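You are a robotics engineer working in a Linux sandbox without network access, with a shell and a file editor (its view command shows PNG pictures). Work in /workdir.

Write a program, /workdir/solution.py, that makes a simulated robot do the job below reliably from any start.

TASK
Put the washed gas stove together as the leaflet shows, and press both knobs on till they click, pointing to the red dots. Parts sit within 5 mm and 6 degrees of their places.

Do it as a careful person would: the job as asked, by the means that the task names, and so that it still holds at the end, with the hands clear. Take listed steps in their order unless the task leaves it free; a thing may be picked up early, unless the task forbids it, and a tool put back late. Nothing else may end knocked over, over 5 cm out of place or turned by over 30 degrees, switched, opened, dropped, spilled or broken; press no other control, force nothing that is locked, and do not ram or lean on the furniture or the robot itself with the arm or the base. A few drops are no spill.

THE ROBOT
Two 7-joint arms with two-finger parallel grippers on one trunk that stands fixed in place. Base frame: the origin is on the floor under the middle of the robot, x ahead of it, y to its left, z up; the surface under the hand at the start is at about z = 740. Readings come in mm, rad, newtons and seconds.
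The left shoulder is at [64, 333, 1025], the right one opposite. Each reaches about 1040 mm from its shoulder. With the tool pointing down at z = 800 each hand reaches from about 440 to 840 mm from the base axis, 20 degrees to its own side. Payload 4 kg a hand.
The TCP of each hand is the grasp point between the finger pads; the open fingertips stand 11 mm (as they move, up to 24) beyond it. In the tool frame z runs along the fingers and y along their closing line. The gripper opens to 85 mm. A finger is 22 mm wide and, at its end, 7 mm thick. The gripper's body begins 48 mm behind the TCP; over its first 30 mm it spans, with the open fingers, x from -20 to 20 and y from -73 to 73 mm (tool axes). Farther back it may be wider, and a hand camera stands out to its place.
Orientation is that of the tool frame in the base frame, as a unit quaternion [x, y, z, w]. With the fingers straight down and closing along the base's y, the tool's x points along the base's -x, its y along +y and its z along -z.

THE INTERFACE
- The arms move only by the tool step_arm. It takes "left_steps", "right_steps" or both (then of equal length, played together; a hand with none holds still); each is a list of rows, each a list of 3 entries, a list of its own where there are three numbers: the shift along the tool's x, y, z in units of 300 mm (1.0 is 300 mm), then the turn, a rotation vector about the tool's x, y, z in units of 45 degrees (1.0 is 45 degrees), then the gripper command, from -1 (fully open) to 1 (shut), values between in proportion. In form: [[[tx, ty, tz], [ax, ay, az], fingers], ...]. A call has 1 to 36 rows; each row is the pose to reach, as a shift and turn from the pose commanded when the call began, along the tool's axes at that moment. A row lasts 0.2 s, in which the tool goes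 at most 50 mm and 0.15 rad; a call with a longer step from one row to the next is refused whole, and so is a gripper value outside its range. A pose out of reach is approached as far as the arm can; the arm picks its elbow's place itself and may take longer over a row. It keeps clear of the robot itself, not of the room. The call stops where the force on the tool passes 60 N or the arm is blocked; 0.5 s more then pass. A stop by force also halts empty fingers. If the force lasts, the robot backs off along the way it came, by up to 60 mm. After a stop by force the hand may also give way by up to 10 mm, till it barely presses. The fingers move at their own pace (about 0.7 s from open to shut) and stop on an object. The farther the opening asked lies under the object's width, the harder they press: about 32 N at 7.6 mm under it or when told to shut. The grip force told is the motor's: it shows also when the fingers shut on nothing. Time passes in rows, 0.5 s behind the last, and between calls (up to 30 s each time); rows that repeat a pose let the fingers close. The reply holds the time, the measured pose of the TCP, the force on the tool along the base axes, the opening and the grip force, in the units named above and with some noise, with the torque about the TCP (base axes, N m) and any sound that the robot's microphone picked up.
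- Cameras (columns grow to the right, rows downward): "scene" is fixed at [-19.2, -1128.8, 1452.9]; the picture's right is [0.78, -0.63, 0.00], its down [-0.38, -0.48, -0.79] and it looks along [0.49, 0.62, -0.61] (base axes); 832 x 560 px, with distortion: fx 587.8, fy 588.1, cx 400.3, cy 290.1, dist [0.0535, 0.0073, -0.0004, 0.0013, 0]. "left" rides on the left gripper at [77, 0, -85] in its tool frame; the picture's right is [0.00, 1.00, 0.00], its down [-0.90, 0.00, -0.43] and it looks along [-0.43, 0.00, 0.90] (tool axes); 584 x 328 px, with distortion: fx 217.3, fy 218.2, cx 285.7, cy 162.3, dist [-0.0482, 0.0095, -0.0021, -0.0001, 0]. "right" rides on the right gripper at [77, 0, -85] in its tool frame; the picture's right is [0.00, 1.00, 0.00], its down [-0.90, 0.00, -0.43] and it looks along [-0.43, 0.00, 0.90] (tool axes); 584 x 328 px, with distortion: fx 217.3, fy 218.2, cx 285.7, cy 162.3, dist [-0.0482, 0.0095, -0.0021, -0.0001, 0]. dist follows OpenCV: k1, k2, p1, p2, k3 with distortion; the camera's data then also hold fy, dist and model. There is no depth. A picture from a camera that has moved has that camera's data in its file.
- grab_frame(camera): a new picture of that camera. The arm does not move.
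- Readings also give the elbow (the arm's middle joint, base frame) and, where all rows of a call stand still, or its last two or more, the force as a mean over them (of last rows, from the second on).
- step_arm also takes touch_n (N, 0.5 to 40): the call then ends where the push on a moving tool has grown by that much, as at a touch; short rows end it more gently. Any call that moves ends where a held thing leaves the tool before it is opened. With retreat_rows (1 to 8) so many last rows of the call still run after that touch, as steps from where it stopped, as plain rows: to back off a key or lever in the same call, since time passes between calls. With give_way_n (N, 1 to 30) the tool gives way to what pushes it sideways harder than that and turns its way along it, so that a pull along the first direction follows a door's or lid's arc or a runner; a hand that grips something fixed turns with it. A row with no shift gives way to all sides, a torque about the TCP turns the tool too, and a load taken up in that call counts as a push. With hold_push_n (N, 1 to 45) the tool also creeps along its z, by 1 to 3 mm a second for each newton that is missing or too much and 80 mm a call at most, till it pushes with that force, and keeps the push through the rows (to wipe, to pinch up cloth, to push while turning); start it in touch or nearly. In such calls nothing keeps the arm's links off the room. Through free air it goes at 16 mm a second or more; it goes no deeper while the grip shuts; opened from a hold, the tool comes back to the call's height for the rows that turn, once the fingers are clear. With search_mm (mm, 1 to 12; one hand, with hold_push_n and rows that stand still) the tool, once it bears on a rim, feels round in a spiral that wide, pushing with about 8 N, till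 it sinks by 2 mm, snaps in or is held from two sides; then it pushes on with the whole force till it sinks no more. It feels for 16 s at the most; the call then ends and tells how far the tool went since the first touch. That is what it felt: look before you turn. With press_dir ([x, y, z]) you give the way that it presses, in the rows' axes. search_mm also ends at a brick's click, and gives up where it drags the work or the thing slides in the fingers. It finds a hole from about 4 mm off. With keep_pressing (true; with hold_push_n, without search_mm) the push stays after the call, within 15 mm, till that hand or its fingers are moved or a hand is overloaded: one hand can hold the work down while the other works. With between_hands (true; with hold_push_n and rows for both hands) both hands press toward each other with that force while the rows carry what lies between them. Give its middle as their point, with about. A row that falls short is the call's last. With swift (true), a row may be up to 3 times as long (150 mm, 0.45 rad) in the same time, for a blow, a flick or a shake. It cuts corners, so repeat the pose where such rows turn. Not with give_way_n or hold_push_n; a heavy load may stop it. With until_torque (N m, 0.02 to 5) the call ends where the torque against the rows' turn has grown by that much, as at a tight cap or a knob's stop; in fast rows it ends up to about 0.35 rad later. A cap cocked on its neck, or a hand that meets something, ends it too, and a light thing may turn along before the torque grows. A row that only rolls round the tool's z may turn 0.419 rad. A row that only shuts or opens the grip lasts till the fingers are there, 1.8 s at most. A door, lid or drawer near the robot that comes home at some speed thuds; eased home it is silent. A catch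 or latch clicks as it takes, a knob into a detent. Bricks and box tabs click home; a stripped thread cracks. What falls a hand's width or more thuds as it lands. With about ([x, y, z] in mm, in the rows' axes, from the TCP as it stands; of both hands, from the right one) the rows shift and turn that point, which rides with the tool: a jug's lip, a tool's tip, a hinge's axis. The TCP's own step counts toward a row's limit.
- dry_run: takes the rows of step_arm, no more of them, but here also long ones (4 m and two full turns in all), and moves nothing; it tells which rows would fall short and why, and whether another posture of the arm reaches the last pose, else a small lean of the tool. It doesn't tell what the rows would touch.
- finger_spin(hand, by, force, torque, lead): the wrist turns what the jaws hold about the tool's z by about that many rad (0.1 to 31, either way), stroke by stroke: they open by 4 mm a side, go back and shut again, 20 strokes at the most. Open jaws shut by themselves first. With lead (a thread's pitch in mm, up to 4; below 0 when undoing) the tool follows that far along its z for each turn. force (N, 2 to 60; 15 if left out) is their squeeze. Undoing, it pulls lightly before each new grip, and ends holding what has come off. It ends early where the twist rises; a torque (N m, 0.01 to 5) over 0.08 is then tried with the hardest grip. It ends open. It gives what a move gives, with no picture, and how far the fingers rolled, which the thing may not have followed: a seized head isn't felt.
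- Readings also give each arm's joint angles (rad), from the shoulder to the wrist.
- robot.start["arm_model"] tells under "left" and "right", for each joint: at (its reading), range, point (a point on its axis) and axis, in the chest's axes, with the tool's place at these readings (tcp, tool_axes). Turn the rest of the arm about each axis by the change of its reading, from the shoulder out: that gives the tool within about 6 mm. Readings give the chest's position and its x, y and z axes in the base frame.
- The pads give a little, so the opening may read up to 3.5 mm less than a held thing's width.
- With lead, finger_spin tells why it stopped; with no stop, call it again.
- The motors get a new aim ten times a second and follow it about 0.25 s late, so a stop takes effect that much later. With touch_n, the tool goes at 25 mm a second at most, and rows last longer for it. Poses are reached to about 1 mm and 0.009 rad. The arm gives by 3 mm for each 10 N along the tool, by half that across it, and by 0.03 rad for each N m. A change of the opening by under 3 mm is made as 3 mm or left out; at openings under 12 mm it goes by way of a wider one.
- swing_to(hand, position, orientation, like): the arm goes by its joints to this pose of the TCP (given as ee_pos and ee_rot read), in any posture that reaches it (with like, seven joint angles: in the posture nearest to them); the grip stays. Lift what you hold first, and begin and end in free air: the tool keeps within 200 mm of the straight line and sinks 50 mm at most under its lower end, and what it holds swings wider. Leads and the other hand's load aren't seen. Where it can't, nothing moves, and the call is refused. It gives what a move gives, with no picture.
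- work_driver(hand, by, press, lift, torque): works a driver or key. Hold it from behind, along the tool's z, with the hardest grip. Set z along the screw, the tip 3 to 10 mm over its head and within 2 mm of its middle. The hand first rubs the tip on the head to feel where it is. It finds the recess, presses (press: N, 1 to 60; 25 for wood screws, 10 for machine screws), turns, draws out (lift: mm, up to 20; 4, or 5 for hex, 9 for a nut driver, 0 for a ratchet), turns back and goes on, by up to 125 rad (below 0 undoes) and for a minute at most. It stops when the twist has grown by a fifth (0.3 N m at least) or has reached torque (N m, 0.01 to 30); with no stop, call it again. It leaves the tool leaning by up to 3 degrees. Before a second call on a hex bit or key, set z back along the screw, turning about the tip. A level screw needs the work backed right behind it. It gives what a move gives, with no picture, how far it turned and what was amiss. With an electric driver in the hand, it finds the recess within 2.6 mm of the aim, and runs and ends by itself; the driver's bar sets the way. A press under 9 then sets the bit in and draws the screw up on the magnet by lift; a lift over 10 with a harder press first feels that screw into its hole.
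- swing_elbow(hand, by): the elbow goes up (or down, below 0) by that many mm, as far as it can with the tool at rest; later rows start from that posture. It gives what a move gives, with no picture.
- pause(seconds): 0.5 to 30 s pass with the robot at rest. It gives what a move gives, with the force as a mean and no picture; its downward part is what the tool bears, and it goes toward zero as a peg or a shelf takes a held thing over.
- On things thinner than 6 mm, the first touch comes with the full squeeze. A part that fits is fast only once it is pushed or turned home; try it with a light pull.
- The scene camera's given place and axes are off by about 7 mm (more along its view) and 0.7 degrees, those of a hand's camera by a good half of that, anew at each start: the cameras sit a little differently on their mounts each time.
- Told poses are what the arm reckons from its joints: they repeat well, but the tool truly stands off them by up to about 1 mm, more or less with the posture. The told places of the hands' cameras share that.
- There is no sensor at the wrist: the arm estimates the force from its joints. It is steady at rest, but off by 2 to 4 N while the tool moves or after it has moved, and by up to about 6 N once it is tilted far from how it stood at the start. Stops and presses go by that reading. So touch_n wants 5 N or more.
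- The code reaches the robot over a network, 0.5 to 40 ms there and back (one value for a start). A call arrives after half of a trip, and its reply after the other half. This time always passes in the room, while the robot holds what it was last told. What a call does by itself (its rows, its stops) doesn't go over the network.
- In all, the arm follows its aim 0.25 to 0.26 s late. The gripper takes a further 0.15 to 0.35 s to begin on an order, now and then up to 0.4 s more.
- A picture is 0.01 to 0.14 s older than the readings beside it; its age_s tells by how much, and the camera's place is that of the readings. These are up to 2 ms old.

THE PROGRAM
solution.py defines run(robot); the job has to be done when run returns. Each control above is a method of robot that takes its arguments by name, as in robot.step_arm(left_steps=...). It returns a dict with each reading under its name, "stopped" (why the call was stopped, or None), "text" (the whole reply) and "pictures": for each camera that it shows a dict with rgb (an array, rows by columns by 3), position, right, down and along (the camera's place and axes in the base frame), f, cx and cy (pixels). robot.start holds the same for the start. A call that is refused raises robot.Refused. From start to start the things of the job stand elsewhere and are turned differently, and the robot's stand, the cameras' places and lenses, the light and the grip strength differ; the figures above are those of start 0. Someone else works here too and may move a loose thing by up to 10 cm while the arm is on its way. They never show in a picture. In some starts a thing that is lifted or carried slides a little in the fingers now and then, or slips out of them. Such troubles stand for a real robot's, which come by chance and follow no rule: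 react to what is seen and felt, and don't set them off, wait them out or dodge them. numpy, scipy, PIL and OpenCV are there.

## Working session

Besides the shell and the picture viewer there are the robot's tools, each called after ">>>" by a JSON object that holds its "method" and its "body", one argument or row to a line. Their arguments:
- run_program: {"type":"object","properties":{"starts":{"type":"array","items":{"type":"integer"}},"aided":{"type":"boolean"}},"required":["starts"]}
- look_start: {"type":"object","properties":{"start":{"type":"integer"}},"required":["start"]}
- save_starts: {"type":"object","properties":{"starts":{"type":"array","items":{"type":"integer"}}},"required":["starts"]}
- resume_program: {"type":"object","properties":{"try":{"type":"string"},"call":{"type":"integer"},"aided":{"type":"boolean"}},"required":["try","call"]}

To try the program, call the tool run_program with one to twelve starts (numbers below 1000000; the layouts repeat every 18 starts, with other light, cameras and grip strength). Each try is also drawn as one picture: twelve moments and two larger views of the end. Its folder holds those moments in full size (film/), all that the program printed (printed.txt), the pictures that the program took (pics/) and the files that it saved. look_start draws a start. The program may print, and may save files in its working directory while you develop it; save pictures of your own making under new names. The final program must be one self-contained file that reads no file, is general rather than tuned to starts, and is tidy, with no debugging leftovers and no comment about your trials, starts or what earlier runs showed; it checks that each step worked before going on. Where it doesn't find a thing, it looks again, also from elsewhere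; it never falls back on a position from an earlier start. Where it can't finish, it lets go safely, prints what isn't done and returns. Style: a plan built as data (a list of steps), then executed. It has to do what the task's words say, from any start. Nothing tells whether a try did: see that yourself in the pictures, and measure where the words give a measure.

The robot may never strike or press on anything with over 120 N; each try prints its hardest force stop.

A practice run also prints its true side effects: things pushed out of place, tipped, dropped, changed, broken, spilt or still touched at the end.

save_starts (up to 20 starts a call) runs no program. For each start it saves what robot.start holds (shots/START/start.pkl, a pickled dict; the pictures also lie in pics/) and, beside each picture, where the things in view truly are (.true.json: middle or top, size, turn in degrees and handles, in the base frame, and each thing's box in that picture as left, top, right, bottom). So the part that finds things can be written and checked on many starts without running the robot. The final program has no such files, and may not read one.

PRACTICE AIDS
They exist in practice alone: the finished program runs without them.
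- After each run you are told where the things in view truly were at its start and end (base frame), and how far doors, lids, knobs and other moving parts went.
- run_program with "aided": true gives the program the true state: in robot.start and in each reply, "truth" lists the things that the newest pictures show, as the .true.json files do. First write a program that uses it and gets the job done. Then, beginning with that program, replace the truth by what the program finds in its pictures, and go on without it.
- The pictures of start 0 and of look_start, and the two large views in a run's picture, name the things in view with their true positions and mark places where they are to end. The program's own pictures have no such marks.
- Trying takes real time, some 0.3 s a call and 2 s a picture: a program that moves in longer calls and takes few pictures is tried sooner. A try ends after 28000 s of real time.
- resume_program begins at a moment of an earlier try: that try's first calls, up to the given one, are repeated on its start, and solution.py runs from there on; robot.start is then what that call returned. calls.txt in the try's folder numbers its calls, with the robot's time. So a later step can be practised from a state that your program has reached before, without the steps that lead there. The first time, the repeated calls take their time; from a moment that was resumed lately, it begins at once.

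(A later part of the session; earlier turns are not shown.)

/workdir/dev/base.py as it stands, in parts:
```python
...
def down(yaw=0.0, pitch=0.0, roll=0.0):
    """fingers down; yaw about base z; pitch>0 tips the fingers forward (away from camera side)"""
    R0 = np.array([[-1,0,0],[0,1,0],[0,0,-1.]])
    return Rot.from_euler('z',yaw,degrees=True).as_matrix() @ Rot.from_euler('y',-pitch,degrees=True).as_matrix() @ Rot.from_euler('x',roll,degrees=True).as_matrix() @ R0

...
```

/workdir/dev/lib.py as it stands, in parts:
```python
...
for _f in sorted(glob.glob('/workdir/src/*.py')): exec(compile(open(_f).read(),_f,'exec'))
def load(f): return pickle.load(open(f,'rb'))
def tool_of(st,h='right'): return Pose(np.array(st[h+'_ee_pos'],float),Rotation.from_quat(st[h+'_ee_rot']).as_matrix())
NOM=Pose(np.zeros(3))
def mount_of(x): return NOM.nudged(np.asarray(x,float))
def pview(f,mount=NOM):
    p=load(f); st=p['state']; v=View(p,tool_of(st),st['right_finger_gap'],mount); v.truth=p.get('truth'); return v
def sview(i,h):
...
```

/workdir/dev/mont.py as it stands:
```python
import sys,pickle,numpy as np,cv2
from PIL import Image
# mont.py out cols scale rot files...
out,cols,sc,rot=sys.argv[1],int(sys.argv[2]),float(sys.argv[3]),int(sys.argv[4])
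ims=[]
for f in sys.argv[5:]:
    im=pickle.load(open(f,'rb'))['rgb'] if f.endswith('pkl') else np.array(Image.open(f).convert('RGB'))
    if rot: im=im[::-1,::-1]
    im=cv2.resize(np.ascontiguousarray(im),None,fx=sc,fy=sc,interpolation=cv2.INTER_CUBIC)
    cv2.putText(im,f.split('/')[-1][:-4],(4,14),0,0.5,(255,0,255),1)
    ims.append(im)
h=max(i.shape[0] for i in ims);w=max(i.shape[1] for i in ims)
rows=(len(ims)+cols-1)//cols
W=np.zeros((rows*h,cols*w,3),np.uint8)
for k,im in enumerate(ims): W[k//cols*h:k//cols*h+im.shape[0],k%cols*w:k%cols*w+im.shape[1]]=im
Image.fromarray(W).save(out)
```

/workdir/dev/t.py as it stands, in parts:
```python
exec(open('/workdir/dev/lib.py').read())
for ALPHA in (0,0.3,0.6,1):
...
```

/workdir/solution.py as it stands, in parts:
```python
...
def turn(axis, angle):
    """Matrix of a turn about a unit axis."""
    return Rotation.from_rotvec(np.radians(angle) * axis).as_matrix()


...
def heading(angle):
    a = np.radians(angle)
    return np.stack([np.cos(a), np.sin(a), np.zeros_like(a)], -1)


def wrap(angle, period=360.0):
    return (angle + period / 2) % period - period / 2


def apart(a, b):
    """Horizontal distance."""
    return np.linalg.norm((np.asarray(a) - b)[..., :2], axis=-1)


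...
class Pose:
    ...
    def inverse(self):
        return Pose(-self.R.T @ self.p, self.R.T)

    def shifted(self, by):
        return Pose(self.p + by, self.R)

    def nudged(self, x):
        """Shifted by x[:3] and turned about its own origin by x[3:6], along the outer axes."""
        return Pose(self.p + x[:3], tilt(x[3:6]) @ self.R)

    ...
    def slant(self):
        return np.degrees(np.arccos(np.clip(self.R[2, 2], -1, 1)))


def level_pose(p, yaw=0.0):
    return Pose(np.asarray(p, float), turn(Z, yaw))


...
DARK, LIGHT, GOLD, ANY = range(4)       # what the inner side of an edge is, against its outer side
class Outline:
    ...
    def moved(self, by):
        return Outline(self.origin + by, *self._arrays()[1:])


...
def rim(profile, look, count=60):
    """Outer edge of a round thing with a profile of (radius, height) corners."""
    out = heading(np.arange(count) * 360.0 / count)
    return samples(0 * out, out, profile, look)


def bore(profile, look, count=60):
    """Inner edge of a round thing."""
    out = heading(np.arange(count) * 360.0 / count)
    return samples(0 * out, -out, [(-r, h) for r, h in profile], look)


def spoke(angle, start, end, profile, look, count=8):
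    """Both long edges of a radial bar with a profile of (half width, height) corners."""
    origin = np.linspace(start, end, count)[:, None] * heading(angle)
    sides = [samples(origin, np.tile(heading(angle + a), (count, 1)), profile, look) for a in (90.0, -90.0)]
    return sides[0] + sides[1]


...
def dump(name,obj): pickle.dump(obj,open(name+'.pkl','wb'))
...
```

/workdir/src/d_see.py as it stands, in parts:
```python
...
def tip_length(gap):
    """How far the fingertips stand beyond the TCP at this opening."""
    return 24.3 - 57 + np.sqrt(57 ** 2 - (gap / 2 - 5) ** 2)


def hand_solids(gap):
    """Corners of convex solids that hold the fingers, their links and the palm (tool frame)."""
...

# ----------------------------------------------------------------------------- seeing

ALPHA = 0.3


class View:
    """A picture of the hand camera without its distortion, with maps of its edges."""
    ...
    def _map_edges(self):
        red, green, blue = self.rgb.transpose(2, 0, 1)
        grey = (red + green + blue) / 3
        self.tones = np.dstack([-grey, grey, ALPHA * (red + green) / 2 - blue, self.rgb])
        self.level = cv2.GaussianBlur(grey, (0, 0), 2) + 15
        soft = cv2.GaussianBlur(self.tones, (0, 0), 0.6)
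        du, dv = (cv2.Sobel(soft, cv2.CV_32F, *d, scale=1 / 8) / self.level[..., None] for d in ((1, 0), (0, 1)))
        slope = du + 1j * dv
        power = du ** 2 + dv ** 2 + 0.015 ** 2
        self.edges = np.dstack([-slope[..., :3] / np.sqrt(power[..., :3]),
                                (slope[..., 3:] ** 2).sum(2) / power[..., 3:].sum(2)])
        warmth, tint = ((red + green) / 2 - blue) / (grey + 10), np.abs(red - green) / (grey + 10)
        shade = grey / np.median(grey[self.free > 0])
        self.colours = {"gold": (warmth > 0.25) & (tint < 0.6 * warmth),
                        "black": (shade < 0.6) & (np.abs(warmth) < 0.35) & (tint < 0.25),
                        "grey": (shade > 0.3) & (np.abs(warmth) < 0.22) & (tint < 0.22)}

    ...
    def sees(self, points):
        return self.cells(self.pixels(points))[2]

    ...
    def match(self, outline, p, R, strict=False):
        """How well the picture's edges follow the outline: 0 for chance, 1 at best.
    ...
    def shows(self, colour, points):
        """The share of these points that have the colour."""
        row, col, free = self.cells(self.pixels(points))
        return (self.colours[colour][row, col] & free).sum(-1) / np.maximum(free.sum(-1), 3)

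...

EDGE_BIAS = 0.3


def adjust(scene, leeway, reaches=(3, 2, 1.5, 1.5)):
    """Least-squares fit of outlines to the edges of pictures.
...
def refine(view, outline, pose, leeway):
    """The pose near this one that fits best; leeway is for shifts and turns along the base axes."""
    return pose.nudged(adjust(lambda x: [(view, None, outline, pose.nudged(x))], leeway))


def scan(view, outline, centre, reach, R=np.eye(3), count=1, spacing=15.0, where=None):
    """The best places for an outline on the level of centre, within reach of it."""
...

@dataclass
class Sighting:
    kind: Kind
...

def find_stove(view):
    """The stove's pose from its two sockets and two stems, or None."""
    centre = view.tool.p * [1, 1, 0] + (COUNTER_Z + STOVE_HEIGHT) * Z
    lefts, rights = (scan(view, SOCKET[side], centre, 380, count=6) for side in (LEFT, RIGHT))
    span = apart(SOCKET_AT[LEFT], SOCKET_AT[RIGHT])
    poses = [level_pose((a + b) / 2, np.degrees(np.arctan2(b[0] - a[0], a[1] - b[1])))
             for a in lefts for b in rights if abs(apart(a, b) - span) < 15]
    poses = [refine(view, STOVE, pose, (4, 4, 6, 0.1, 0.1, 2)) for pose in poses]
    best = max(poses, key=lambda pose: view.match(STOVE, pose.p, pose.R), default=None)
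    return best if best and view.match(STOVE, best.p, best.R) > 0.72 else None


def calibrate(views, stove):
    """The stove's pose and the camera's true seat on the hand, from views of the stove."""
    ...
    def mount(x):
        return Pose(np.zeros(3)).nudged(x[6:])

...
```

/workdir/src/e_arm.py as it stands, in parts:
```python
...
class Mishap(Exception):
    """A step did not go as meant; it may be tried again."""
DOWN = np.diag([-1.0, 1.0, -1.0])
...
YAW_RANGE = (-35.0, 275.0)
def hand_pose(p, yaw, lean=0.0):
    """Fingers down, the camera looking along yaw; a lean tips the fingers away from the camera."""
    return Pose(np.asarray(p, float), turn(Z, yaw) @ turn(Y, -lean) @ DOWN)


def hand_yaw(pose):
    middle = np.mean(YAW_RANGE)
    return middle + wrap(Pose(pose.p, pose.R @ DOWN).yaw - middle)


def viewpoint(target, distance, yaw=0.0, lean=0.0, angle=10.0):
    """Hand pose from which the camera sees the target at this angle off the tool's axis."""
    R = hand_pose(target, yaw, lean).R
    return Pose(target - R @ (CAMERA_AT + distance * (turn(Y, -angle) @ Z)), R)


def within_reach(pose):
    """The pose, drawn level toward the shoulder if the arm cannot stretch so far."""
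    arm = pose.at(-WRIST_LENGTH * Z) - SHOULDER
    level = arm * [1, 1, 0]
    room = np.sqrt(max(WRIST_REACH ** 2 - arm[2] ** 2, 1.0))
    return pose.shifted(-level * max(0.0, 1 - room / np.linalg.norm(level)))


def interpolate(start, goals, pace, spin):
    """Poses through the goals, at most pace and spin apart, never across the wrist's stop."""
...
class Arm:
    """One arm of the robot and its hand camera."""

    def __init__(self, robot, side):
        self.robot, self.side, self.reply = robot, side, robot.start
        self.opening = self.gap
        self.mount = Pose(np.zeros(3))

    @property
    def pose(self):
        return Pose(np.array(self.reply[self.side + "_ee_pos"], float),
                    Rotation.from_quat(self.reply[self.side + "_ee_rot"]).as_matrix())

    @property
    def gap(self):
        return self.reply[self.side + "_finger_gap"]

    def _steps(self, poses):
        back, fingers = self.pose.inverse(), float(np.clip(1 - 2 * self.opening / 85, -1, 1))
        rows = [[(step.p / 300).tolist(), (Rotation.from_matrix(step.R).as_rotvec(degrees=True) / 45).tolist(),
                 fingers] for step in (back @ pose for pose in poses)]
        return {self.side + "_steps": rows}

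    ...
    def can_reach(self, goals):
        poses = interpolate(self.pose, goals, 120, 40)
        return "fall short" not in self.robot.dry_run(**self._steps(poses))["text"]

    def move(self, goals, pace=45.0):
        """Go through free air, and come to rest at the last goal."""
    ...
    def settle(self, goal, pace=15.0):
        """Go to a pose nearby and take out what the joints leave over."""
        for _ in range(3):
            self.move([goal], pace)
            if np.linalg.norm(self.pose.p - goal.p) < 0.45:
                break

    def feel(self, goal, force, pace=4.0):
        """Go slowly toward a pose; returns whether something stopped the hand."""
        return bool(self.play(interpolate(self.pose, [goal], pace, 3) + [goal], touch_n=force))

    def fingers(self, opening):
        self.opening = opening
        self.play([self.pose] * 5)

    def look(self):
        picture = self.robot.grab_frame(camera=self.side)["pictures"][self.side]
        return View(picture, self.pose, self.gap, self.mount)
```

```bash
cd /workdir; python - <<'E'
s=open('src/d_see.py').read()
s=s.replace("ALPHA = 0.3\n\n\n","").replace("ALPHA * (red + green) / 2 - blue","0.15 * (red + green) - blue")
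s=s.replace("EDGE_BIAS = 0.3\n\n\n","").replace("EDGE_BIAS","0.3")
old=s[s.index("@dataclass\nclass Sighting"):s.index("def find_stove")]
new='''@dataclass(eq=False)
class Sighting:
    kind: Kind
    pose: Pose
    view: View

    def __post_init__(self):
        colour = self.view.shows(self.kind.colour, self.pose.at(self.kind.face))
        self.score = self.view.match(self.kind.outline, self.pose.p, self.pose.R, strict=True) * min(1, 0.4 + colour)

    @property
    def sure(self):
        return self.score > self.kind.sure


RESTING = (5, 5, 1, 0.3, 0.3, 5)        # leeway of a thing that stands on a known level


def examine(view, kind, p):
    """Fit a part that stands near p."""
    pose = refine(view, kind.body, Pose(p), RESTING)
    if kind.marks:
        poses = [level_pose(pose.p, yaw) for yaw in np.arange(0, kind.period, 4.0)]
        pose = max(poses, key=lambda q: view.match(kind.marks, q.p, q.R))
        pose = refine(view, kind.outline, pose, RESTING)
    return Sighting(kind, pose, view)


def candidates(view, kind, centre, reach, count=3, where=None):
    """Fits of a part that stands on the level of centre, the best first."""
    def likely(grid):
        coloured = view.shows(kind.colour, grid[:, None] + kind.face[::3]) > 0.5
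        return coloured & where(grid) if where else coloured

    found = [examine(view, kind, p) for p in scan(view, kind.body, centre, reach, count=count, where=likely)]
    return sorted(found, key=lambda s: -s.score)


def distinct(sightings):
    """The sure sightings, but only the best of those that show the same thing."""
    kept = []
    for s in sorted(sightings, key=lambda s: -s.score):
        if s.sure and all(apart(s.pose.p, k.pose.p) > min(s.kind.radius, k.kind.radius) for k in kept):
            kept.append(s)
    return kept


'''
s=s.replace(old,new)
s=s.replace('''# ----------------------------------------------------------------------------- seeing
''','''def hand_points(gap):
    """Points all over the hand, its camera and the wrist (tool frame)."""
    camera = np.array([(x, y, z) for x in (58, 98) for y in (-48, 48) for z in (-74, -110)], float)
    wrist = np.concatenate([48 * heading(np.arange(0.0, 360, 60)) + z * Z for z in (-80, -300)])
    points = []
    for solid in hand_solids(gap) + [camera, wrist]:
        a, b = np.triu_indices(len(solid))
        points.append((solid[a] + solid[b]) / 2)
    return np.concatenate(points)


# ----------------------------------------------------------------------------- seeing
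''')
open('src/d_see.py','w').write(s)
E
cat > src/c_parts.py <<'E'

# ----------------------------------------------------------------------------- the things

@dataclass(frozen=True)
class Grip:
    """Where the fingers take a part."""
    width: float            # of what lies between the pads
    opening: float          # on the way down
    tips: float             # height of the fingertips over the part's underside
    beside: float = 0.0     # from the part's axis, along the closing line
    ahead: float = 0.0      # from the part's axis, away from the camera
    step: float = 15.0      # the hand may be turned against the part in such steps
    lean: float = 0.0       # and may lean by so much


@dataclass(frozen=True, eq=False)
class Kind:
    name: str
    radius: float
    height: float
    body: Outline           # edges that look the same at any yaw
    colour: str
    face: np.ndarray        # points that show that colour
    sure: float             # the score from which a sighting is believed
    bulk: np.ndarray        # posts (x, y, top, radius) that the hand keeps clear of
    grip: Grip
    seat: float             # height of its underside over the stove's top, once fitted
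    entry: float            # height of its underside when it first meets the stove
    aside: float = 0.0      # held so far ahead of its seat, it leaves the seat in view
    marks: Outline = None   # edges that tell its yaw
    period: float = 0.0     # after such a turn it looks the same; 0 if it is round

    @property
    def outline(self):
        return self.body + self.marks if self.marks else self.body


def spots(height, *radii, step=24.0):
    return np.concatenate([r * heading(np.arange(0.0, 360, step)) + height * Z for r in radii])


def posts(tops, radius):
    tops = np.atleast_2d(tops)
    return np.column_stack([tops, np.full(len(tops), radius)])


def burner_head(name, r):
    return Kind(name, r, 26, rim([(r - 0.4, 26)], ANY) + bore([(r - 3.9, 25)], LIGHT),
                "grey", spots(25, 0.4 * r, r - 2.5), 0.5, posts(26 * Z, r),
                Grip(2 * r, 2 * r + 20, tips=13, lean=40), seat=2.5, entry=11.5, aside=48)


def burner_cap(name, r):
    return Kind(name, r, 20, rim([(r, 5.5), (r, 13), (0.8 * r, 16)], GOLD),
                "gold", spots(15, 0.8 * r), 0.68, posts(20 * Z, r),
                Grip(2 * r, 2 * r + 20, tips=4, lean=40), seat=22.5, entry=28.5, aside=58)


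DRIP_TRAY = Kind("drip tray", 62, 13, rim([(62.3, 12.8)], ANY, 75) + bore([(22.3, 1.4)], ANY),
                 "grey", spots(2, 32, 48), 0.58, posts(spots(13, 60, step=12), 3),
                 Grip(4, 18, tips=7.5, beside=61.3, lean=8), seat=0, entry=11.5)
LARGE_HEAD, SMALL_HEAD = burner_head("large burner head", 28.5), burner_head("small burner head", 23)
LARGE_CAP, SMALL_CAP = burner_cap("large burner cap", 29.5), burner_cap("small burner cap", 24)
ARMS = [spoke(a, 40, 76, [(2, 42), (2, 52)], DARK) for a in (0.0, 90.0, 180.0, 270.0)]
SUPPORT = Kind("pan support", 80, 52,
               rim([(70.7, 1.2), (70.7, 8)], DARK) + bore([(64.9, 1.2), (64.9, 8)], DARK),
               "black", spots(6, 68), 0.5,
               np.vstack([posts(spots(8, 68, step=12), 4), posts(spots(52, 40, 52, 64, 76, step=90), 5)]),
               Grip(4, 24, tips=34, ahead=50, step=90, lean=24), seat=0, entry=13,
               marks=sum(ARMS[1:], ARMS[0]), period=90)
KNOB = Kind("knob", 18, 24, rim([(17.7, 0), (17.7, 12)], DARK), "black", spots(8, 12), 0.7, posts(24 * Z, 18),
            Grip(10, 26, tips=15, step=360), seat=2.5, entry=15, aside=24,
            marks=spoke(0.0, 4.5, 15, [(1.75, 24)], LIGHT), period=360)
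KNOB_BY_BASE = Grip(35, 55, tips=3.5, lean=40)
KINDS = (DRIP_TRAY, LARGE_HEAD, SMALL_HEAD, LARGE_CAP, SMALL_CAP, SUPPORT, KNOB)

# The stove's frame lies on its top, midway between the sockets, with x to the back.
LEFT, RIGHT = 1, -1
COUNTER_Z = 740.0
TRAY_FLOOR = 4.0
STOVE_HEIGHT = 74.5
STOVE_MIDDLE, STOVE_HALF = np.array([-25.0, 0]), np.array([125.0, 228])
LEAFLET_FROM, LEAFLET_HALF, LEAFLET_RISE = 132.0, 240.0, 2.7
SOCKET_AT = {side: np.array([0, 125.0 * side, 0]) for side in (LEFT, RIGHT)}
STEM_AT = {side: np.array([-123, 45.0 * side, 0]) for side in (LEFT, RIGHT)}
SOCKET_HEIGHT = 11.5
SOCKET = {LEFT: rim([(15.0, SOCKET_HEIGHT)], DARK, 40), RIGHT: rim([(12.2, SOCKET_HEIGHT)], DARK, 40)}
STEM = rim([(3, 1.5), (3, 13), (1.8, 14)], GOLD, 24)
STOVE = (SOCKET[LEFT].moved(SOCKET_AT[LEFT]) + SOCKET[RIGHT].moved(SOCKET_AT[RIGHT])
         + STEM.moved(STEM_AT[LEFT]) + STEM.moved(STEM_AT[RIGHT]))
STOVE_BULK = np.vstack([posts([p + SOCKET_HEIGHT * Z for p in SOCKET_AT.values()], 20),
                        posts([p + 14 * Z for p in STEM_AT.values()], 3),
                        posts([70, -240, -35], 12)])

E
cat > src/f_job.py <<'E'

# ----------------------------------------------------------------------------- the job

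@dataclass
class Load:
    """A part in the fingers, with its pose in the tool's frame."""
    kind: Kind
    grip: Grip
    pose: Pose


def grasp_pose(part, grip, yaw, lean, side):
    """The tool's pose for one way of taking a part."""
    sine = np.sin(np.radians(lean))
    tips = (heading(yaw) * (grip.ahead + 12 * sine) + heading(yaw + 90) * side * grip.beside
            + (grip.tips + 11 * abs(sine)) * Z)
    return part @ hand_pose(tips, yaw, lean) @ Pose(-tip_length(grip.width) * Z)


def backed_off(tool, by=65.0):
    return tool @ Pose(-by * Z)


def ahead_of(tool):
    """The level direction in which the camera looks."""
    return heading(hand_yaw(tool))


class Job:
    def __init__(self, robot):
        self.arm, self.idle_arm = Arm(robot, "right"), Arm(robot, "left")
        self.stove = None
        self.loose = []         # sightings of the parts that still lie about
        self.fitted = {}        # (kind, side): pose
        self.vacated = []       # roomy places that a part was taken from
        self.load = None
        self.lost_at = None     # where a part left the fingers without being checked

    # --- the room

    @property
    def tray_z(self):
        return self.stove.p[2] - STOVE_HEIGHT + TRAY_FLOOR

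    def off_stove(self, points):
        """Level distance from the stove's body; below zero over it."""
        return (np.abs(self.stove.inverse().at(points)[..., :2] - STOVE_MIDDLE) - STOVE_HALF).max(-1)

    def off_leaflet(self, points):
        q = self.stove.inverse().at(points)
        return np.maximum(np.abs(q[..., 1]) - LEAFLET_HALF,
                          LEAFLET_FROM + (q[..., 2] + STOVE_HEIGHT) / LEAFLET_RISE - q[..., 0])

    def obstacles(self, but=None):
        """Posts (x, y, top, radius) of all that stands about."""
        things = ([(STOVE_BULK, self.stove)] + [(kind.bulk, pose) for (kind, _), pose in self.fitted.items()]
                  + [(s.kind.bulk, s.pose) for s in self.loose if s is not but])
        return np.vstack([np.column_stack([pose.at(bulk[:, :3]), bulk[:, 3]]) for bulk, pose in things])

    def room(self, tool, opening, but=None):
        """The least distance of the hand from anything."""
        points, things = tool.at(hand_points(opening)), self.obstacles(but)
        things = things[apart(things[:, :3], tool.p) < 260]
        beside = apart(points[:, None], things[:, :3]) - things[:, 3]
        return min(np.maximum(beside, points[:, 2:] - things[:, 2]).min(initial=99),
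                   np.maximum(self.off_stove(points), points[:, 2] - self.stove.p[2] + 8).min(),
                   self.off_leaflet(points).min(), points[:, 2].min() - self.tray_z + 10)

    # --- getting about

    def raised(self, tool):
        """The pose lifted until the hand and its load pass over everything on the stove."""
        points = hand_points(self.load.grip.width if self.load else 0.0)
        if self.load:
            points = np.vstack([points, self.load.pose.at(spots(0, self.load.kind.radius))])
        return within_reach(tool.shifted(max(0.0, self.obstacles()[:, 2].max() + 20 - tool.at(points)[:, 2].min()) * Z))

    def route(self, goal):
        """Up, across in front of the leaflet, and down."""
        start, end = self.raised(self.arm.pose), self.raised(goal)
        way = [start] if np.linalg.norm(start.p - self.arm.pose.p) > 3 else []
        if apart(start.p, end.p) > 100:
            between = interpolate(start, [end], 20, 180)
            places = self.stove.inverse().at([pose.p for pose in between])
            near = np.flatnonzero((np.abs(places[:, 1]) < LEAFLET_HALF + 70) & (places[:, 0] > 55))
            for k in sorted({near[0], near[-1]}) if len(near) else []:
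                way.append(between[k].shifted((55 - places[k, 0]) * self.stove.R[:, 0]))
        return way + [end] + ([goal] if np.linalg.norm(end.p - goal.p) > 0.1 else [])

    def travel(self, goal):
        self.arm.move(self.route(goal), 30 if self.load else 45)

    def first_feasible(self, options, opening, path, but=None):
        """Of (cost, tool pose) options the cheapest with room for the hand and within the arm's reach."""
        rated = []
        for cost, tool in sorted(options, key=lambda option: option[0]):
            if len(rated) >= 8 and cost > min(r[0] for r in rated):
                break
            yaw, stops = hand_yaw(tool), path(tool)
            if YAW_RANGE[0] <= yaw <= YAW_RANGE[1] and all(apart(within_reach(q).p, q.p) < 0.01 for q in stops):
                room = self.room(tool, opening, but)
                if room > 2:
                    rated.append((cost + 0.5 * max(0, 10 - room), tool, stops))
        for _, tool, stops in sorted(rated, key=lambda r: r[0])[:8]:
            if self.arm.can_reach(self.route(stops[0]) + stops[1:]):
                return tool
        return None

    def effort(self, tool):
        """What speaks against a pose of the hand: a long turn, a yaw near the wrist's stops, a slant."""
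        yaw = hand_yaw(tool)
        return (abs(yaw - hand_yaw(self.arm.pose)) / 120 + max(0, 10 - yaw, yaw - 190) / 40
                + Pose(tool.p, tool.R @ DOWN).slant / 6)

    # --- finding

    def park(self):
        self.idle_arm.move([hand_pose([330, 330, 1100], 0)])

    def learn_stove(self):
        """Find the stove, and use it to learn how the camera really sits on the hand."""
        self.arm.opening = 85
        for x, y in ((460, -390), (460, -150), (460, -630), (600, -390), (340, -390)):
            self.arm.move([within_reach(hand_pose([x, y, 1070], 0, -8))])
            views = [self.arm.look()]
            rough = find_stove(views[0])
            if rough:
                break
        else:
            raise Mishap("the stove is not to be seen")
        for yaw, lean, angle in ((0, -25, 20), (0, 0, 12), (0, 20, 10), (90, -15, 24), (180, 0, 16), (180, 20, 12)):
            self.arm.move([rough @ viewpoint(-20 * X, 220, yaw, lean, angle)])
            views.append(self.arm.look())
        self.stove, self.arm.mount = calibrate(views, rough)

    def look_over(self, spot, distance, yaw=None):
        """Look down on a place and note the loose parts that lie there; returns those."""
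        if yaw is None:
            yaw = 45 if self.stove.inverse().at(spot)[1] > -LEAFLET_HALF else 20
        self.arm.opening = 85
        for lean in (-10, 0, 10, 20):
            goal = viewpoint(spot, distance, yaw, lean, 20)
            if apart(within_reach(goal).p, goal.p) < 25:
                break
        goal = self.raised(goal)
        while self.room(goal, 85) < 20:
            goal = within_reach(goal.shifted(-15 * self.stove.R[:, 0] + 5 * Z))
        self.travel(goal)
        view = self.arm.look()
        seen = self.detect(view, spot, distance)
        self.loose = seen + [s for s in self.loose if not self.outdated(s, view, seen)]
        return seen

    def outdated(self, old, view, seen):
        shown = view.sees(old.pose.at(old.kind.face)).all() and apart(old.pose.p, view.camera.p) < 200
        return shown or any(apart(old.pose.p, s.pose.p) < old.kind.radius for s in seen)

    def detect(self, view, spot, reach):
        """The parts that are still wanted and stand upright about a place."""
        eye = view.camera.p

        def on_counter(grid):
            passing = grid + (eye - grid) * (self.stove.p[2] - self.tray_z) / (eye[2] - self.tray_z)
            return (self.off_stove(grid) > 0) & (self.off_stove(passing) > 0) & (self.off_leaflet(grid) > 0)

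        def on_stove(grid):
            return self.off_stove(grid) < 0

        found = []
        for kind in {kind for kind, side in SEATS if (kind, side) not in self.fitted}:
            found += candidates(view, kind, np.r_[spot[:2], self.tray_z], reach, where=on_counter)
            if self.lost_at is not None:
                found += candidates(view, kind, np.r_[spot[:2], self.stove.p[2] + 1], reach, where=on_stove)
        return [s for s in distinct(found) if not any(kind is s.kind and apart(pose.p, s.pose.p) < 15
                                                      for (kind, _), pose in self.fitted.items())]

    def beside_stove(self, side, x=20.0, y=420.0):
        return np.r_[self.stove.at([x, side * y, 0])[:2], self.tray_z]

    def survey(self):
        for side in (LEFT, RIGHT):
            self.look_over(self.beside_stove(side), 340, 90)

    def locate(self, kind, side):
        """A fresh sighting of a part, from where it was last or else from further round."""
        seat = self.seat(kind, side).p
        known = sorted((s.pose.p for s in self.loose if s.kind is kind), key=lambda p: apart(p, seat))
        known = [self.lost_at] if self.lost_at is not None else known[:1]
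        places = [(p, distance, yaw) for p in known for distance, yaw in ((250, None), (340, 110))]
        places += [(self.beside_stove(s, x, y), 340, 90) for x, y in ((20, 420), (20, 600), (20, 260))
                   for s in (side, -side)]
        places += [(self.stove.p, 280, 0)]
        for spot, distance, yaw in places:
            seen = [s for s in self.look_over(spot, distance, yaw) if s.kind is kind]
            if seen:
                return min(seen, key=lambda s: apart(s.pose.p, spot))
        raise Mishap(f"the {kind.name} is not to be seen")

    # --- picking

    def choose_grasp(self, part, grip):
        leans = np.arange(-grip.lean, grip.lean + 1, 8)
        tools = [grasp_pose(part.pose, grip, yaw, lean, side) for yaw in np.arange(0.0, 360, grip.step)
                 for lean in leans for side in ((1, -1) if grip.beside else (1,))]
        return self.first_feasible([(self.effort(tool), tool) for tool in tools], grip.opening,
                                   lambda tool: [backed_off(tool), tool, tool.shifted(30 * Z)], but=part)

    def pick(self, part, grip, tool):
        kind = part.kind
        self.arm.opening = grip.opening
        self.travel(backed_off(tool))
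        view = self.arm.look()
        near = candidates(view, kind, part.pose.p, 8, count=1)
        if not near or not near[0].sure or apart(near[0].pose.p, part.pose.p) > 6:
            raise Mishap(f"the {kind.name} is no longer where it was")
        start = near[0].pose
        pose = start.nudged(adjust(lambda x: [(v, None, kind.outline, start.nudged(x)) for v in (part.view, view)],
                                   (3, 3, 3, 3, 3, 3)))
        yaw = part.pose.yaw + (wrap(pose.yaw - part.pose.yaw, kind.period) if kind.period else 0)
        pose = Pose(pose.p, (pose.R @ turn(Z, -pose.yaw) if pose.slant > 4 else np.eye(3)) @ turn(Z, yaw))
        tool = pose @ part.pose.inverse() @ tool
        self.arm.move([backed_off(tool, 40)])
        if self.arm.feel(tool, 9) and np.linalg.norm(self.arm.pose.p - tool.p) > 3:
            self.arm.move([backed_off(tool)], 15)
            raise Mishap(f"the fingers met something beside the {kind.name}")
        self.arm.fingers(0)
        if not grip.width - 3 < self.arm.gap < grip.width + 3:
            self.arm.fingers(grip.opening)
            self.arm.move([backed_off(tool)], 15)
            raise Mishap(f"the fingers missed the {kind.name}")
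        self.load = Load(kind, grip, tool.inverse() @ pose)
        self.load.pose = self.load.pose.shifted((tool.p - self.arm.pose.p) @ tool.R * [1, 0, 1])
        self.loose.remove(part)
        self.lost_at = None
        if kind is DRIP_TRAY and self.off_stove(pose.p) > 0:
            self.vacated.append(pose.p)
        self.arm.move([self.arm.pose.shifted(30 * Z)], 10)
        self.check_load()

    def holding(self):
        return self.load.grip.width - 3 < self.arm.gap

    def check_load(self):
        """Measure how the part sits in the fingers; returns the view."""
        kind, grip = self.load.kind, self.load.grip
        if not self.holding():
            raise Mishap(f"the {kind.name} slipped out of the fingers")
        view = self.arm.look()
        before = view.tool @ self.load.pose
        steady = Sighting(kind, refine(view, kind.outline, before, (2, 2, 1, 0, 0, 2)), view)
        pads, closing = view.tool.at((tip_length(grip.width) - 6) * Z), view.tool.R[:, 1]
        slides = np.array([(x, 0, z) for x in np.arange(-14, 14.1) for z in np.arange(-4, 14.1)]) @ view.tool.R.T
        guesses = []
        for angle in np.arange(-40, 41, 4.0):
            swung = Pose(pads, turn(closing, angle)) @ before.shifted(-pads)
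            scores = view.match(kind.outline, swung.p + slides, swung.R)
            guesses.append((scores.max(), swung.shifted(slides[scores.argmax()])))
        guess = max(guesses, key=lambda g: g[0])[1]
        slid = Sighting(kind, refine(view, kind.outline, guess, (3, 3, 3, 5, 5, 3)), view)
        swing = np.degrees(np.arccos(min(1.0, slid.pose.R[:, 2] @ before.R[:, 2])))
        best = slid if slid.score > steady.score + 0.08 or (swing > 3 and slid.score > steady.score) else steady
        trace("load", locals())
        if best.score < 0.6 * kind.sure:
            raise Mishap(f"the {kind.name} does not show in the fingers")
        self.load.pose = view.tool.inverse() @ best.pose
        return view

    # --- placing

    def seat(self, kind, side):
        at = (STEM_AT if kind is KNOB else SOCKET_AT)[side] + kind.seat * Z
        return self.stove @ level_pose(at, 45 if kind is SUPPORT else 0)

    def choose_placing(self, place, step, lift):
        """The pose near place, turned in such steps, at which the load is best put down."""
        back = self.load.pose.inverse()
        tools = [place @ level_pose([0, 0, 0], yaw) @ back for yaw in np.arange(0.0, 360, step)]
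        tool = self.first_feasible([(self.effort(t), t) for t in tools], self.load.grip.width + 14,
                                   lambda t: [t.shifted(lift * Z + self.load.kind.aside * ahead_of(t)), t])
        if tool is None:
            raise Mishap(f"there is no way to put the {self.load.kind.name} down")
        return tool @ self.load.pose

    def aim(self, view, kind, side):
        """Where a part has to go, by what it goes on or round."""
        seat = self.seat(kind, side).p
        if kind is KNOB:
            outline, at = STEM, self.stove.at(STEM_AT[side])
        elif kind in (DRIP_TRAY, LARGE_HEAD, SMALL_HEAD):
            outline, at = SOCKET[side], self.stove.at(SOCKET_AT[side])
        else:
            below = [other for other, s in self.fitted if s == side][-1]
            outline, at = below.body, self.fitted[below, side].p
            seat = np.r_[self.fitted[DRIP_TRAY if kind is SUPPORT else below, side].p[:2], seat[2]]
        found = [refine(view, outline, Pose(p), (2, 2, 0, 0, 0, 0)) for p in scan(view, outline, at, 6)]
        score = view.match(outline, found[0].p, found[0].R, strict=True) if found else 0
        trace("aim", locals())
        if score < 0.45:
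            raise Mishap(f"the seat of the {kind.name} is not where it was")
        return seat + found[0].p - at

    def place(self, side):
        kind = self.load.kind
        lift = kind.entry - kind.seat + 5
        goal = self.choose_placing(self.seat(kind, side), kind.period or 15, lift + 10)

        def tool(up, ahead=0.0):
            pose = goal @ self.load.pose.inverse()
            return pose.shifted(up * Z + ahead * ahead_of(pose))

        self.travel(self.raised(tool(lift + 10, kind.aside)))
        self.check_load()
        self.arm.move([tool(lift + (10 if kind.aside else 2), kind.aside)], 15)
        goal = Pose(self.aim(self.check_load(), kind, side), goal.R)
        for _ in range(3):
            self.arm.settle(tool(lift))
            self.check_load()
            if apart(self.arm.pose.p, tool(lift).p) < 0.8:
                break
        self.arm.feel(tool(-3), 6, pace=3)
        trace("down", locals())
        if self.arm.pose.p[2] > tool(0).p[2] + 4 and kind.aside and self.holding():
            self.arm.play([self.arm.pose] * 5, hold_push_n=10, search_mm=4)
            trace("search", locals())
        if self.arm.pose.p[2] > tool(0).p[2] + 4 or not self.holding():
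            self.arm.move([self.arm.pose.shifted((lift + 5) * Z)], 8)
            raise Mishap(f"the {kind.name} did not go down on its seat")
        if kind is KNOB:
            self.press_home()
        self.let_go()

    def press_home(self):
        for force in (26, 36):
            self.arm.play([self.arm.pose] * 10, hold_push_n=force)
            trace("press", locals())
            if self.arm.heard_click:
                return
        raise Mishap("the knob did not click")

    def let_go(self):
        tool, self.lost_at = self.arm.pose, self.arm.pose.at(self.load.pose.p)
        opening, self.load = self.load.grip.width + 14, None
        self.arm.fingers(opening)
        self.arm.move([tool.shifted(20 * Z)], 8)
        self.arm.move([within_reach(tool.shifted(65 * Z))], 25)

    def set_down(self):
        """Put the load down on a free place that the arm reaches well."""
        kind, things = self.load.kind, self.obstacles()
        places = self.vacated + [self.beside_stove(side, x, y) for side in (LEFT, RIGHT)
                                 for x in (-60, 0) for y in (380, 450)]
        places.sort(key=lambda p: apart(p, self.arm.pose.p) + 300 * all(p is not v for v in self.vacated))
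        free = [p for p in places if (apart(things[:, :3], p) - things[:, 3]).min() > kind.radius + 20]
        place = level_pose((free or places)[0], 30)
        goal = self.choose_placing(place, 360 if kind is KNOB and self.can_turn_to(place) else 15, 25)
        self.travel((goal @ self.load.pose.inverse()).shifted(25 * Z))
        self.check_load()
        self.arm.feel((goal @ self.load.pose.inverse()).shifted(-6 * Z), 6, pace=3)
        self.let_go()

    def can_turn_to(self, place):
        return 0 < hand_yaw(place @ self.load.pose.inverse()) < 230

    def check_seat(self, kind, side):
        """Look whether a part sits where it should, and note it if so."""
        seat, view = self.seat(kind, side), self.arm.look()
        seen = candidates(view, kind, seat.p, 8, count=1)
        trace("seat", locals())
        if not seen or seen[0].score < 0.75 * kind.sure or apart(seen[0].pose.p, seat.p) > 4:
            raise Mishap(f"the {kind.name} does not show on its seat")
        if kind.period and abs(wrap(seen[0].pose.yaw - seat.yaw, kind.period)) > 4.5:
            raise Mishap(f"the {kind.name} is turned on its seat")
        self.fitted[kind, side] = level_pose(np.r_[seen[0].pose.p[:2], seat.p[2]], seat.yaw)
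        self.lost_at = None

    def fit(self, kind, side):
        if not self.load:
            part = self.locate(kind, side)
            tool = self.choose_grasp(part, kind.grip)
            if tool is None and kind is KNOB:
                self.bring_nearer(part)
                part = self.locate(kind, side)
                tool = self.choose_grasp(part, kind.grip)
            if tool is None:
                raise Mishap(f"there is no way to take the {kind.name}")
            self.pick(part, kind.grip, tool)
        self.place(side)
        self.check_seat(kind, side)

    def bring_nearer(self, knob):
        """A knob is pressed on by its bar, which takes an upright hand; by its base it can be fetched."""
        tool = self.choose_grasp(knob, KNOB_BY_BASE)
        if tool is None:
            raise Mishap("there is no way to take the knob")
        self.pick(knob, KNOB_BY_BASE, tool)
        self.set_down()

    def recover(self):
        """After a mishap: take stock of what the hand holds."""
        if self.load and not self.holding():
            p = self.arm.pose.at(self.load.pose.p)
            self.lost_at = np.r_[p[:2], self.stove.p[2] if self.off_stove(p) < 0 else self.tray_z]
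            self.load = None
        if self.load and self.load.grip is not self.load.kind.grip:
            self.set_down()

    def withdraw(self):
        if self.load:
            self.set_down()
        if self.stove:
            self.travel(hand_pose(self.stove.at([-40, -150, 230]), 20))


# ----------------------------------------------------------------------------- the plan

SEATS = [(DRIP_TRAY, LEFT), (DRIP_TRAY, RIGHT), (LARGE_HEAD, LEFT), (SMALL_HEAD, RIGHT),
         (LARGE_CAP, LEFT), (SMALL_CAP, RIGHT), (SUPPORT, LEFT), (SUPPORT, RIGHT), (KNOB, LEFT), (KNOB, RIGHT)]
TRIES = 6


@dataclass(frozen=True)
class Step:
    what: str
    action: object
    arguments: tuple = ()


def make_plan():
    return ([Step("take the left hand out of the way", Job.park),
             Step("find the stove", Job.learn_stove),
             Step("look over the washed parts", Job.survey)]
            + [Step(f"fit the {kind.name} on the {'left' if side == LEFT else 'right'}", Job.fit, (kind, side))
               for kind, side in SEATS]
            + [Step("take the hand clear", Job.withdraw)])


def carry_out(job, step):
    for attempt in range(TRIES):
        try:
            if attempt:
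                job.recover()
            step.action(job, *step.arguments)
            return True
        except (Mishap, job.arm.robot.Refused) as trouble:
            print(f"{step.what}: {trouble}")
    return False


def run(robot):
    job, plan = Job(robot), make_plan()
    for number, step in enumerate(plan):
        if not carry_out(job, step):
            carry_out(job, plan[-1])
            print("Not done:", "; ".join(left.what for left in plan[number:-1]))
            return
    print("The stove is put together.")
E
python - <<'E'
s=open('/workdir/src/e_arm.py').read()
s=s.replace('''    def _steps(self, poses):''','''    @property
    def heard_click(self):
        return any(word in str(self.reply.get("heard", "")) for word in ("snap", "click"))

    def _steps(self, poses):''')
open('/workdir/src/e_arm.py','w').write(s)
E
cat > dev/hook.py <<'E'

# ---- dev hooks
import pickle, time, sys
np.set_printoptions(precision=1,suppress=True,linewidth=200)
TN={'drip tray':DRIP_TRAY,'large burner head':LARGE_HEAD,'small burner head':SMALL_HEAD,'large brass burner cap':LARGE_CAP,'small brass burner cap':SMALL_CAP,'pan support':SUPPORT,'stove knob':KNOB}
LOG=open('log.txt','w'); N=[0]; TRUTH=[None]; JOB=[None]
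def log(*a): print('%5.0f p%03d'%(JOB[0].arm.reply['t'] if JOB[0] else 0,N[0]),*a,file=LOG,flush=True)
def pk(p): return None if p is None else (p.p,p.R)
def _look(self):
    r=self.robot.grab_frame(camera=self.side); pic=r['pictures'][self.side]; N[0]+=1; TRUTH[0]=r.get('truth')
    d=dict(pic); d['state']={k:v for k,v in self.reply.items() if k not in('pictures','arm_model','truth')}; d['truth']=r.get('truth'); d['mount']=pk(self.mount)
    j=JOB[0]; d['stove']=pk(j.stove); d['load']=j.load and (j.load.kind.name,j.load.grip.width,pk(j.load.pose)); d['by']=sys._getframe(1).f_code.co_name
    d['rgb']=cv2.imencode('.png',np.asarray(pic['rgb']))[1]
    pickle.dump(d,open('p%03d.pkl'%N[0],'wb'))
    return View(pic,self.pose,self.gap,self.mount)
Arm.look=_look
def true_of(kind,p):
    T=[t for t in TRUTH[0] or [] if TN.get(t['name']) is kind]
    if not T: return ''
    t=min(T,key=lambda t:apart(np.array(t['centre']),p)); return 'true-est %s tilt %s'%(np.array(t['centre'])-p,t['tilt'])
def mid(s): return s.pose.at(s.kind.height/2*Z)
def rv(R): return Rotation.from_matrix(R).as_rotvec(degrees=True)
def trace(what,L):
    j=JOB[0]; r=j.arm.reply
    if what=='load':
        b=L['before']; T=L['view'].tool
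        log(' load',L['kind'].name,'gap',j.arm.gap,'steady %.2f'%L['steady'].score,(L['steady'].pose.p-b.p)@T.R,'slid %.2f'%L['slid'].score,(L['slid'].pose.p-b.p)@T.R,rv(L['slid'].pose.R@b.R.T)@T.R,'SLID' if L['best'] is L['slid'] else '',true_of(L['kind'],mid(L['best'])))
    elif what=='aim': log(' aim %.2f'%L['score'],L['found'] and L['found'][0].p-L['at'])
    elif what in('down','search'): log(' '+what,j.arm.pose.p-L['tool'](0).p,r['right_force'],r['stopped'] and r['stopped'][:60],r.get('heard'),'yaw %.0f'%hand_yaw(j.arm.pose))
    elif what=='press': log(' press',j.arm.pose.p,r['right_force'],r.get('heard'))
    elif what=='seat':
        s=L['seen']; log(' seat',s and ('%.2f'%s[0].score,s[0].pose.p-L['seat'].p,round(s[0].pose.yaw,1),true_of(L['kind'],mid(s[0]))))
    else: log(' '+what,L)
def wrapm(name,after):
    f=getattr(Job,name)
    def g(self,*a,**k):
        JOB[0]=self; r=f(self,*a,**k); after(self,r,*a); return r
    setattr(Job,name,g)
wrapm('park',lambda s,r:None)
wrapm('learn_stove',lambda s,r:log('stove',s.stove.p,round(s.stove.yaw,2),s.arm.mount.p,rv(s.arm.mount.R)*10))
wrapm('look_over',lambda s,r,*a:log('over',a[0],['%s %.2f %s'%(x.kind.name,x.score,x.pose.p.round()) for x in r]))
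wrapm('choose_grasp',lambda s,r,*a:log('grasp',a[0].kind.name,r and (r.p,round(hand_yaw(r)),round(Pose(r.p,r.R@DOWN).slant))))
_print=print
def print(*a,**k):
    if 'file' not in k: log('PRINT',*a)
    _print(*a,**k)
_play=Arm.play
def play(self,poses,**o):
    r=_play(self,poses,**o)
    if self.reply.get('heard') or (r and not o): log('  heard/stop',self.reply.get('heard'),r,self.pose.p)
    return r
Arm.play=play
E
cat > dev/mk.sh <<'E'
cd /workdir; cat src/*.py dev/hook.py > solution.py; python -c "import ast;ast.parse(open('solution.py').read())"
E
sh dev/mk.sh; python - <<'E'
s=open('/workdir/dev/lib.py').read()
s=s.replace("def load(f): return pickle.load(open(f,'rb'))","""def load(f):
    d=pickle.load(open(f,'rb'))
    if 'rgb' in d and d['rgb'].ndim<3: d['rgb']=cv2.imdecode(d['rgb'],1)
    return d
def trace(*a): pass""").replace("v=View(p,tool_of(st),st['right_finger_gap'],mount);","v=View(p,tool_of(st),st['right_finger_gap'],Pose(*p['mount']) if 'mount' in p else mount); v.d=p;")
open('/workdir/dev/lib.py','w').write(s)
s=open('/workdir/dev/mont.py').read()
s=s.replace("    if rot:","    if im.ndim<3: im=cv2.imdecode(im,1)\n    if rot:")
open('/workdir/dev/mont.py','w').write(s)
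E
```

```text
(no output)
```

>>> {"method": "run_program", "body": {
  "starts": [1],
  "aided": true
}}

```text
start 1: the program ran to its end; ended at 457 s after 284 calls; force stops 0; side effects: none; picture: runs/012_start1/film.png
truly, at the start (base frame, mm): gas stove middle [450.0, -351.0, 784.0], turned -90.0 degrees; drip tray middle [420.0, -683.0, 750.0], turned -58.0 degrees; large burner head middle [480.0, -846.0, 757.0], turned -58.0 degrees; large brass burner cap middle [375.0, -811.0, 754.0], turned -58.0 degrees; pan support middle [597.0, -739.0, 770.0], turned -58.0 degrees; drip tray middle [396.0, -7.0, 750.0], turned -41.0 degrees; small burner head middle [482.0, 144.0, 757.0], turned -41.0 degrees; small brass burner cap middle [373.0, 127.0, 754.0], turned -41.0 degrees; pan support middle [580.0, 19.0, 770.0], turned -41.0 degrees; stove knob middle [581.0, -874.0, 756.0], turned -78.0 degrees; stove knob middle [587.0, 155.0, 756.0], turned -111.0 degrees; light blue tray middle [493.0, 59.0, 745.0], turned -86.0 degrees; leaflet middle [710.0, -332.0, 873.0], turned -89.0 degrees
truly, at the end (base frame, mm): gas stove middle [450.0, -350.0, 784.0], turned -90.0 degrees; drip tray middle [476.0, -467.0, 821.0], turned -59.0 degrees; large burner head middle [476.0, -217.0, 830.0], turned -54.0 degrees; large brass burner cap middle [475.0, -217.0, 847.0], turned -59.0 degrees; pan support middle [477.0, -465.0, 841.0], turned -45.0 degrees; drip tray middle [474.0, -216.0, 821.0], turned -41.0 degrees; small burner head middle [474.0, -466.0, 830.0], turned -37.0 degrees; small brass burner cap middle [473.0, -467.0, 847.0], turned -41.0 degrees; pan support middle [474.0, -215.0, 841.0], turned -45.0 degrees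; stove knob middle [581.0, -874.0, 756.0], turned -78.0 degrees; stove knob middle [388.0, -11.0, 756.0], turned -59.0 degrees; blue glass cloth middle [381.0, 327.0, 760.0], its own corners [[422.0, 265.0, 753.0], [351.0, 303.0, 741.0], [343.0, 368.0, 741.0], [437.0, 340.0, 757.0]], 21% lying open; leaflet middle [710.0, -332.0, 873.0], turned -89.0 degrees; red dishcloth middle [529.0, 338.0, 757.0], its own corners [[539.0, 346.0, 741.0], [503.0, 308.0, 741.0], [513.0, 406.0, 755.0], [588.0, 378.0, 741.0]], 21% lying open; blue tray middle [504.0, -764.0, 745.0], turned -103.0 degrees
fit the large burner cap on the left: the large burner cap did not go down on its seat
fit the knob on the left: the knob did not click
fit the knob on the left: there is no way to put the knob down
fit the knob on the left: there is no way to put the knob down
fit the knob on the left: there is no way to put the knob down
fit the knob on the left: there is no way to put the knob down
fit the knob on the left: there is no way to put the knob down
Not done: fit the knob on the left; fit the knob on the right
```

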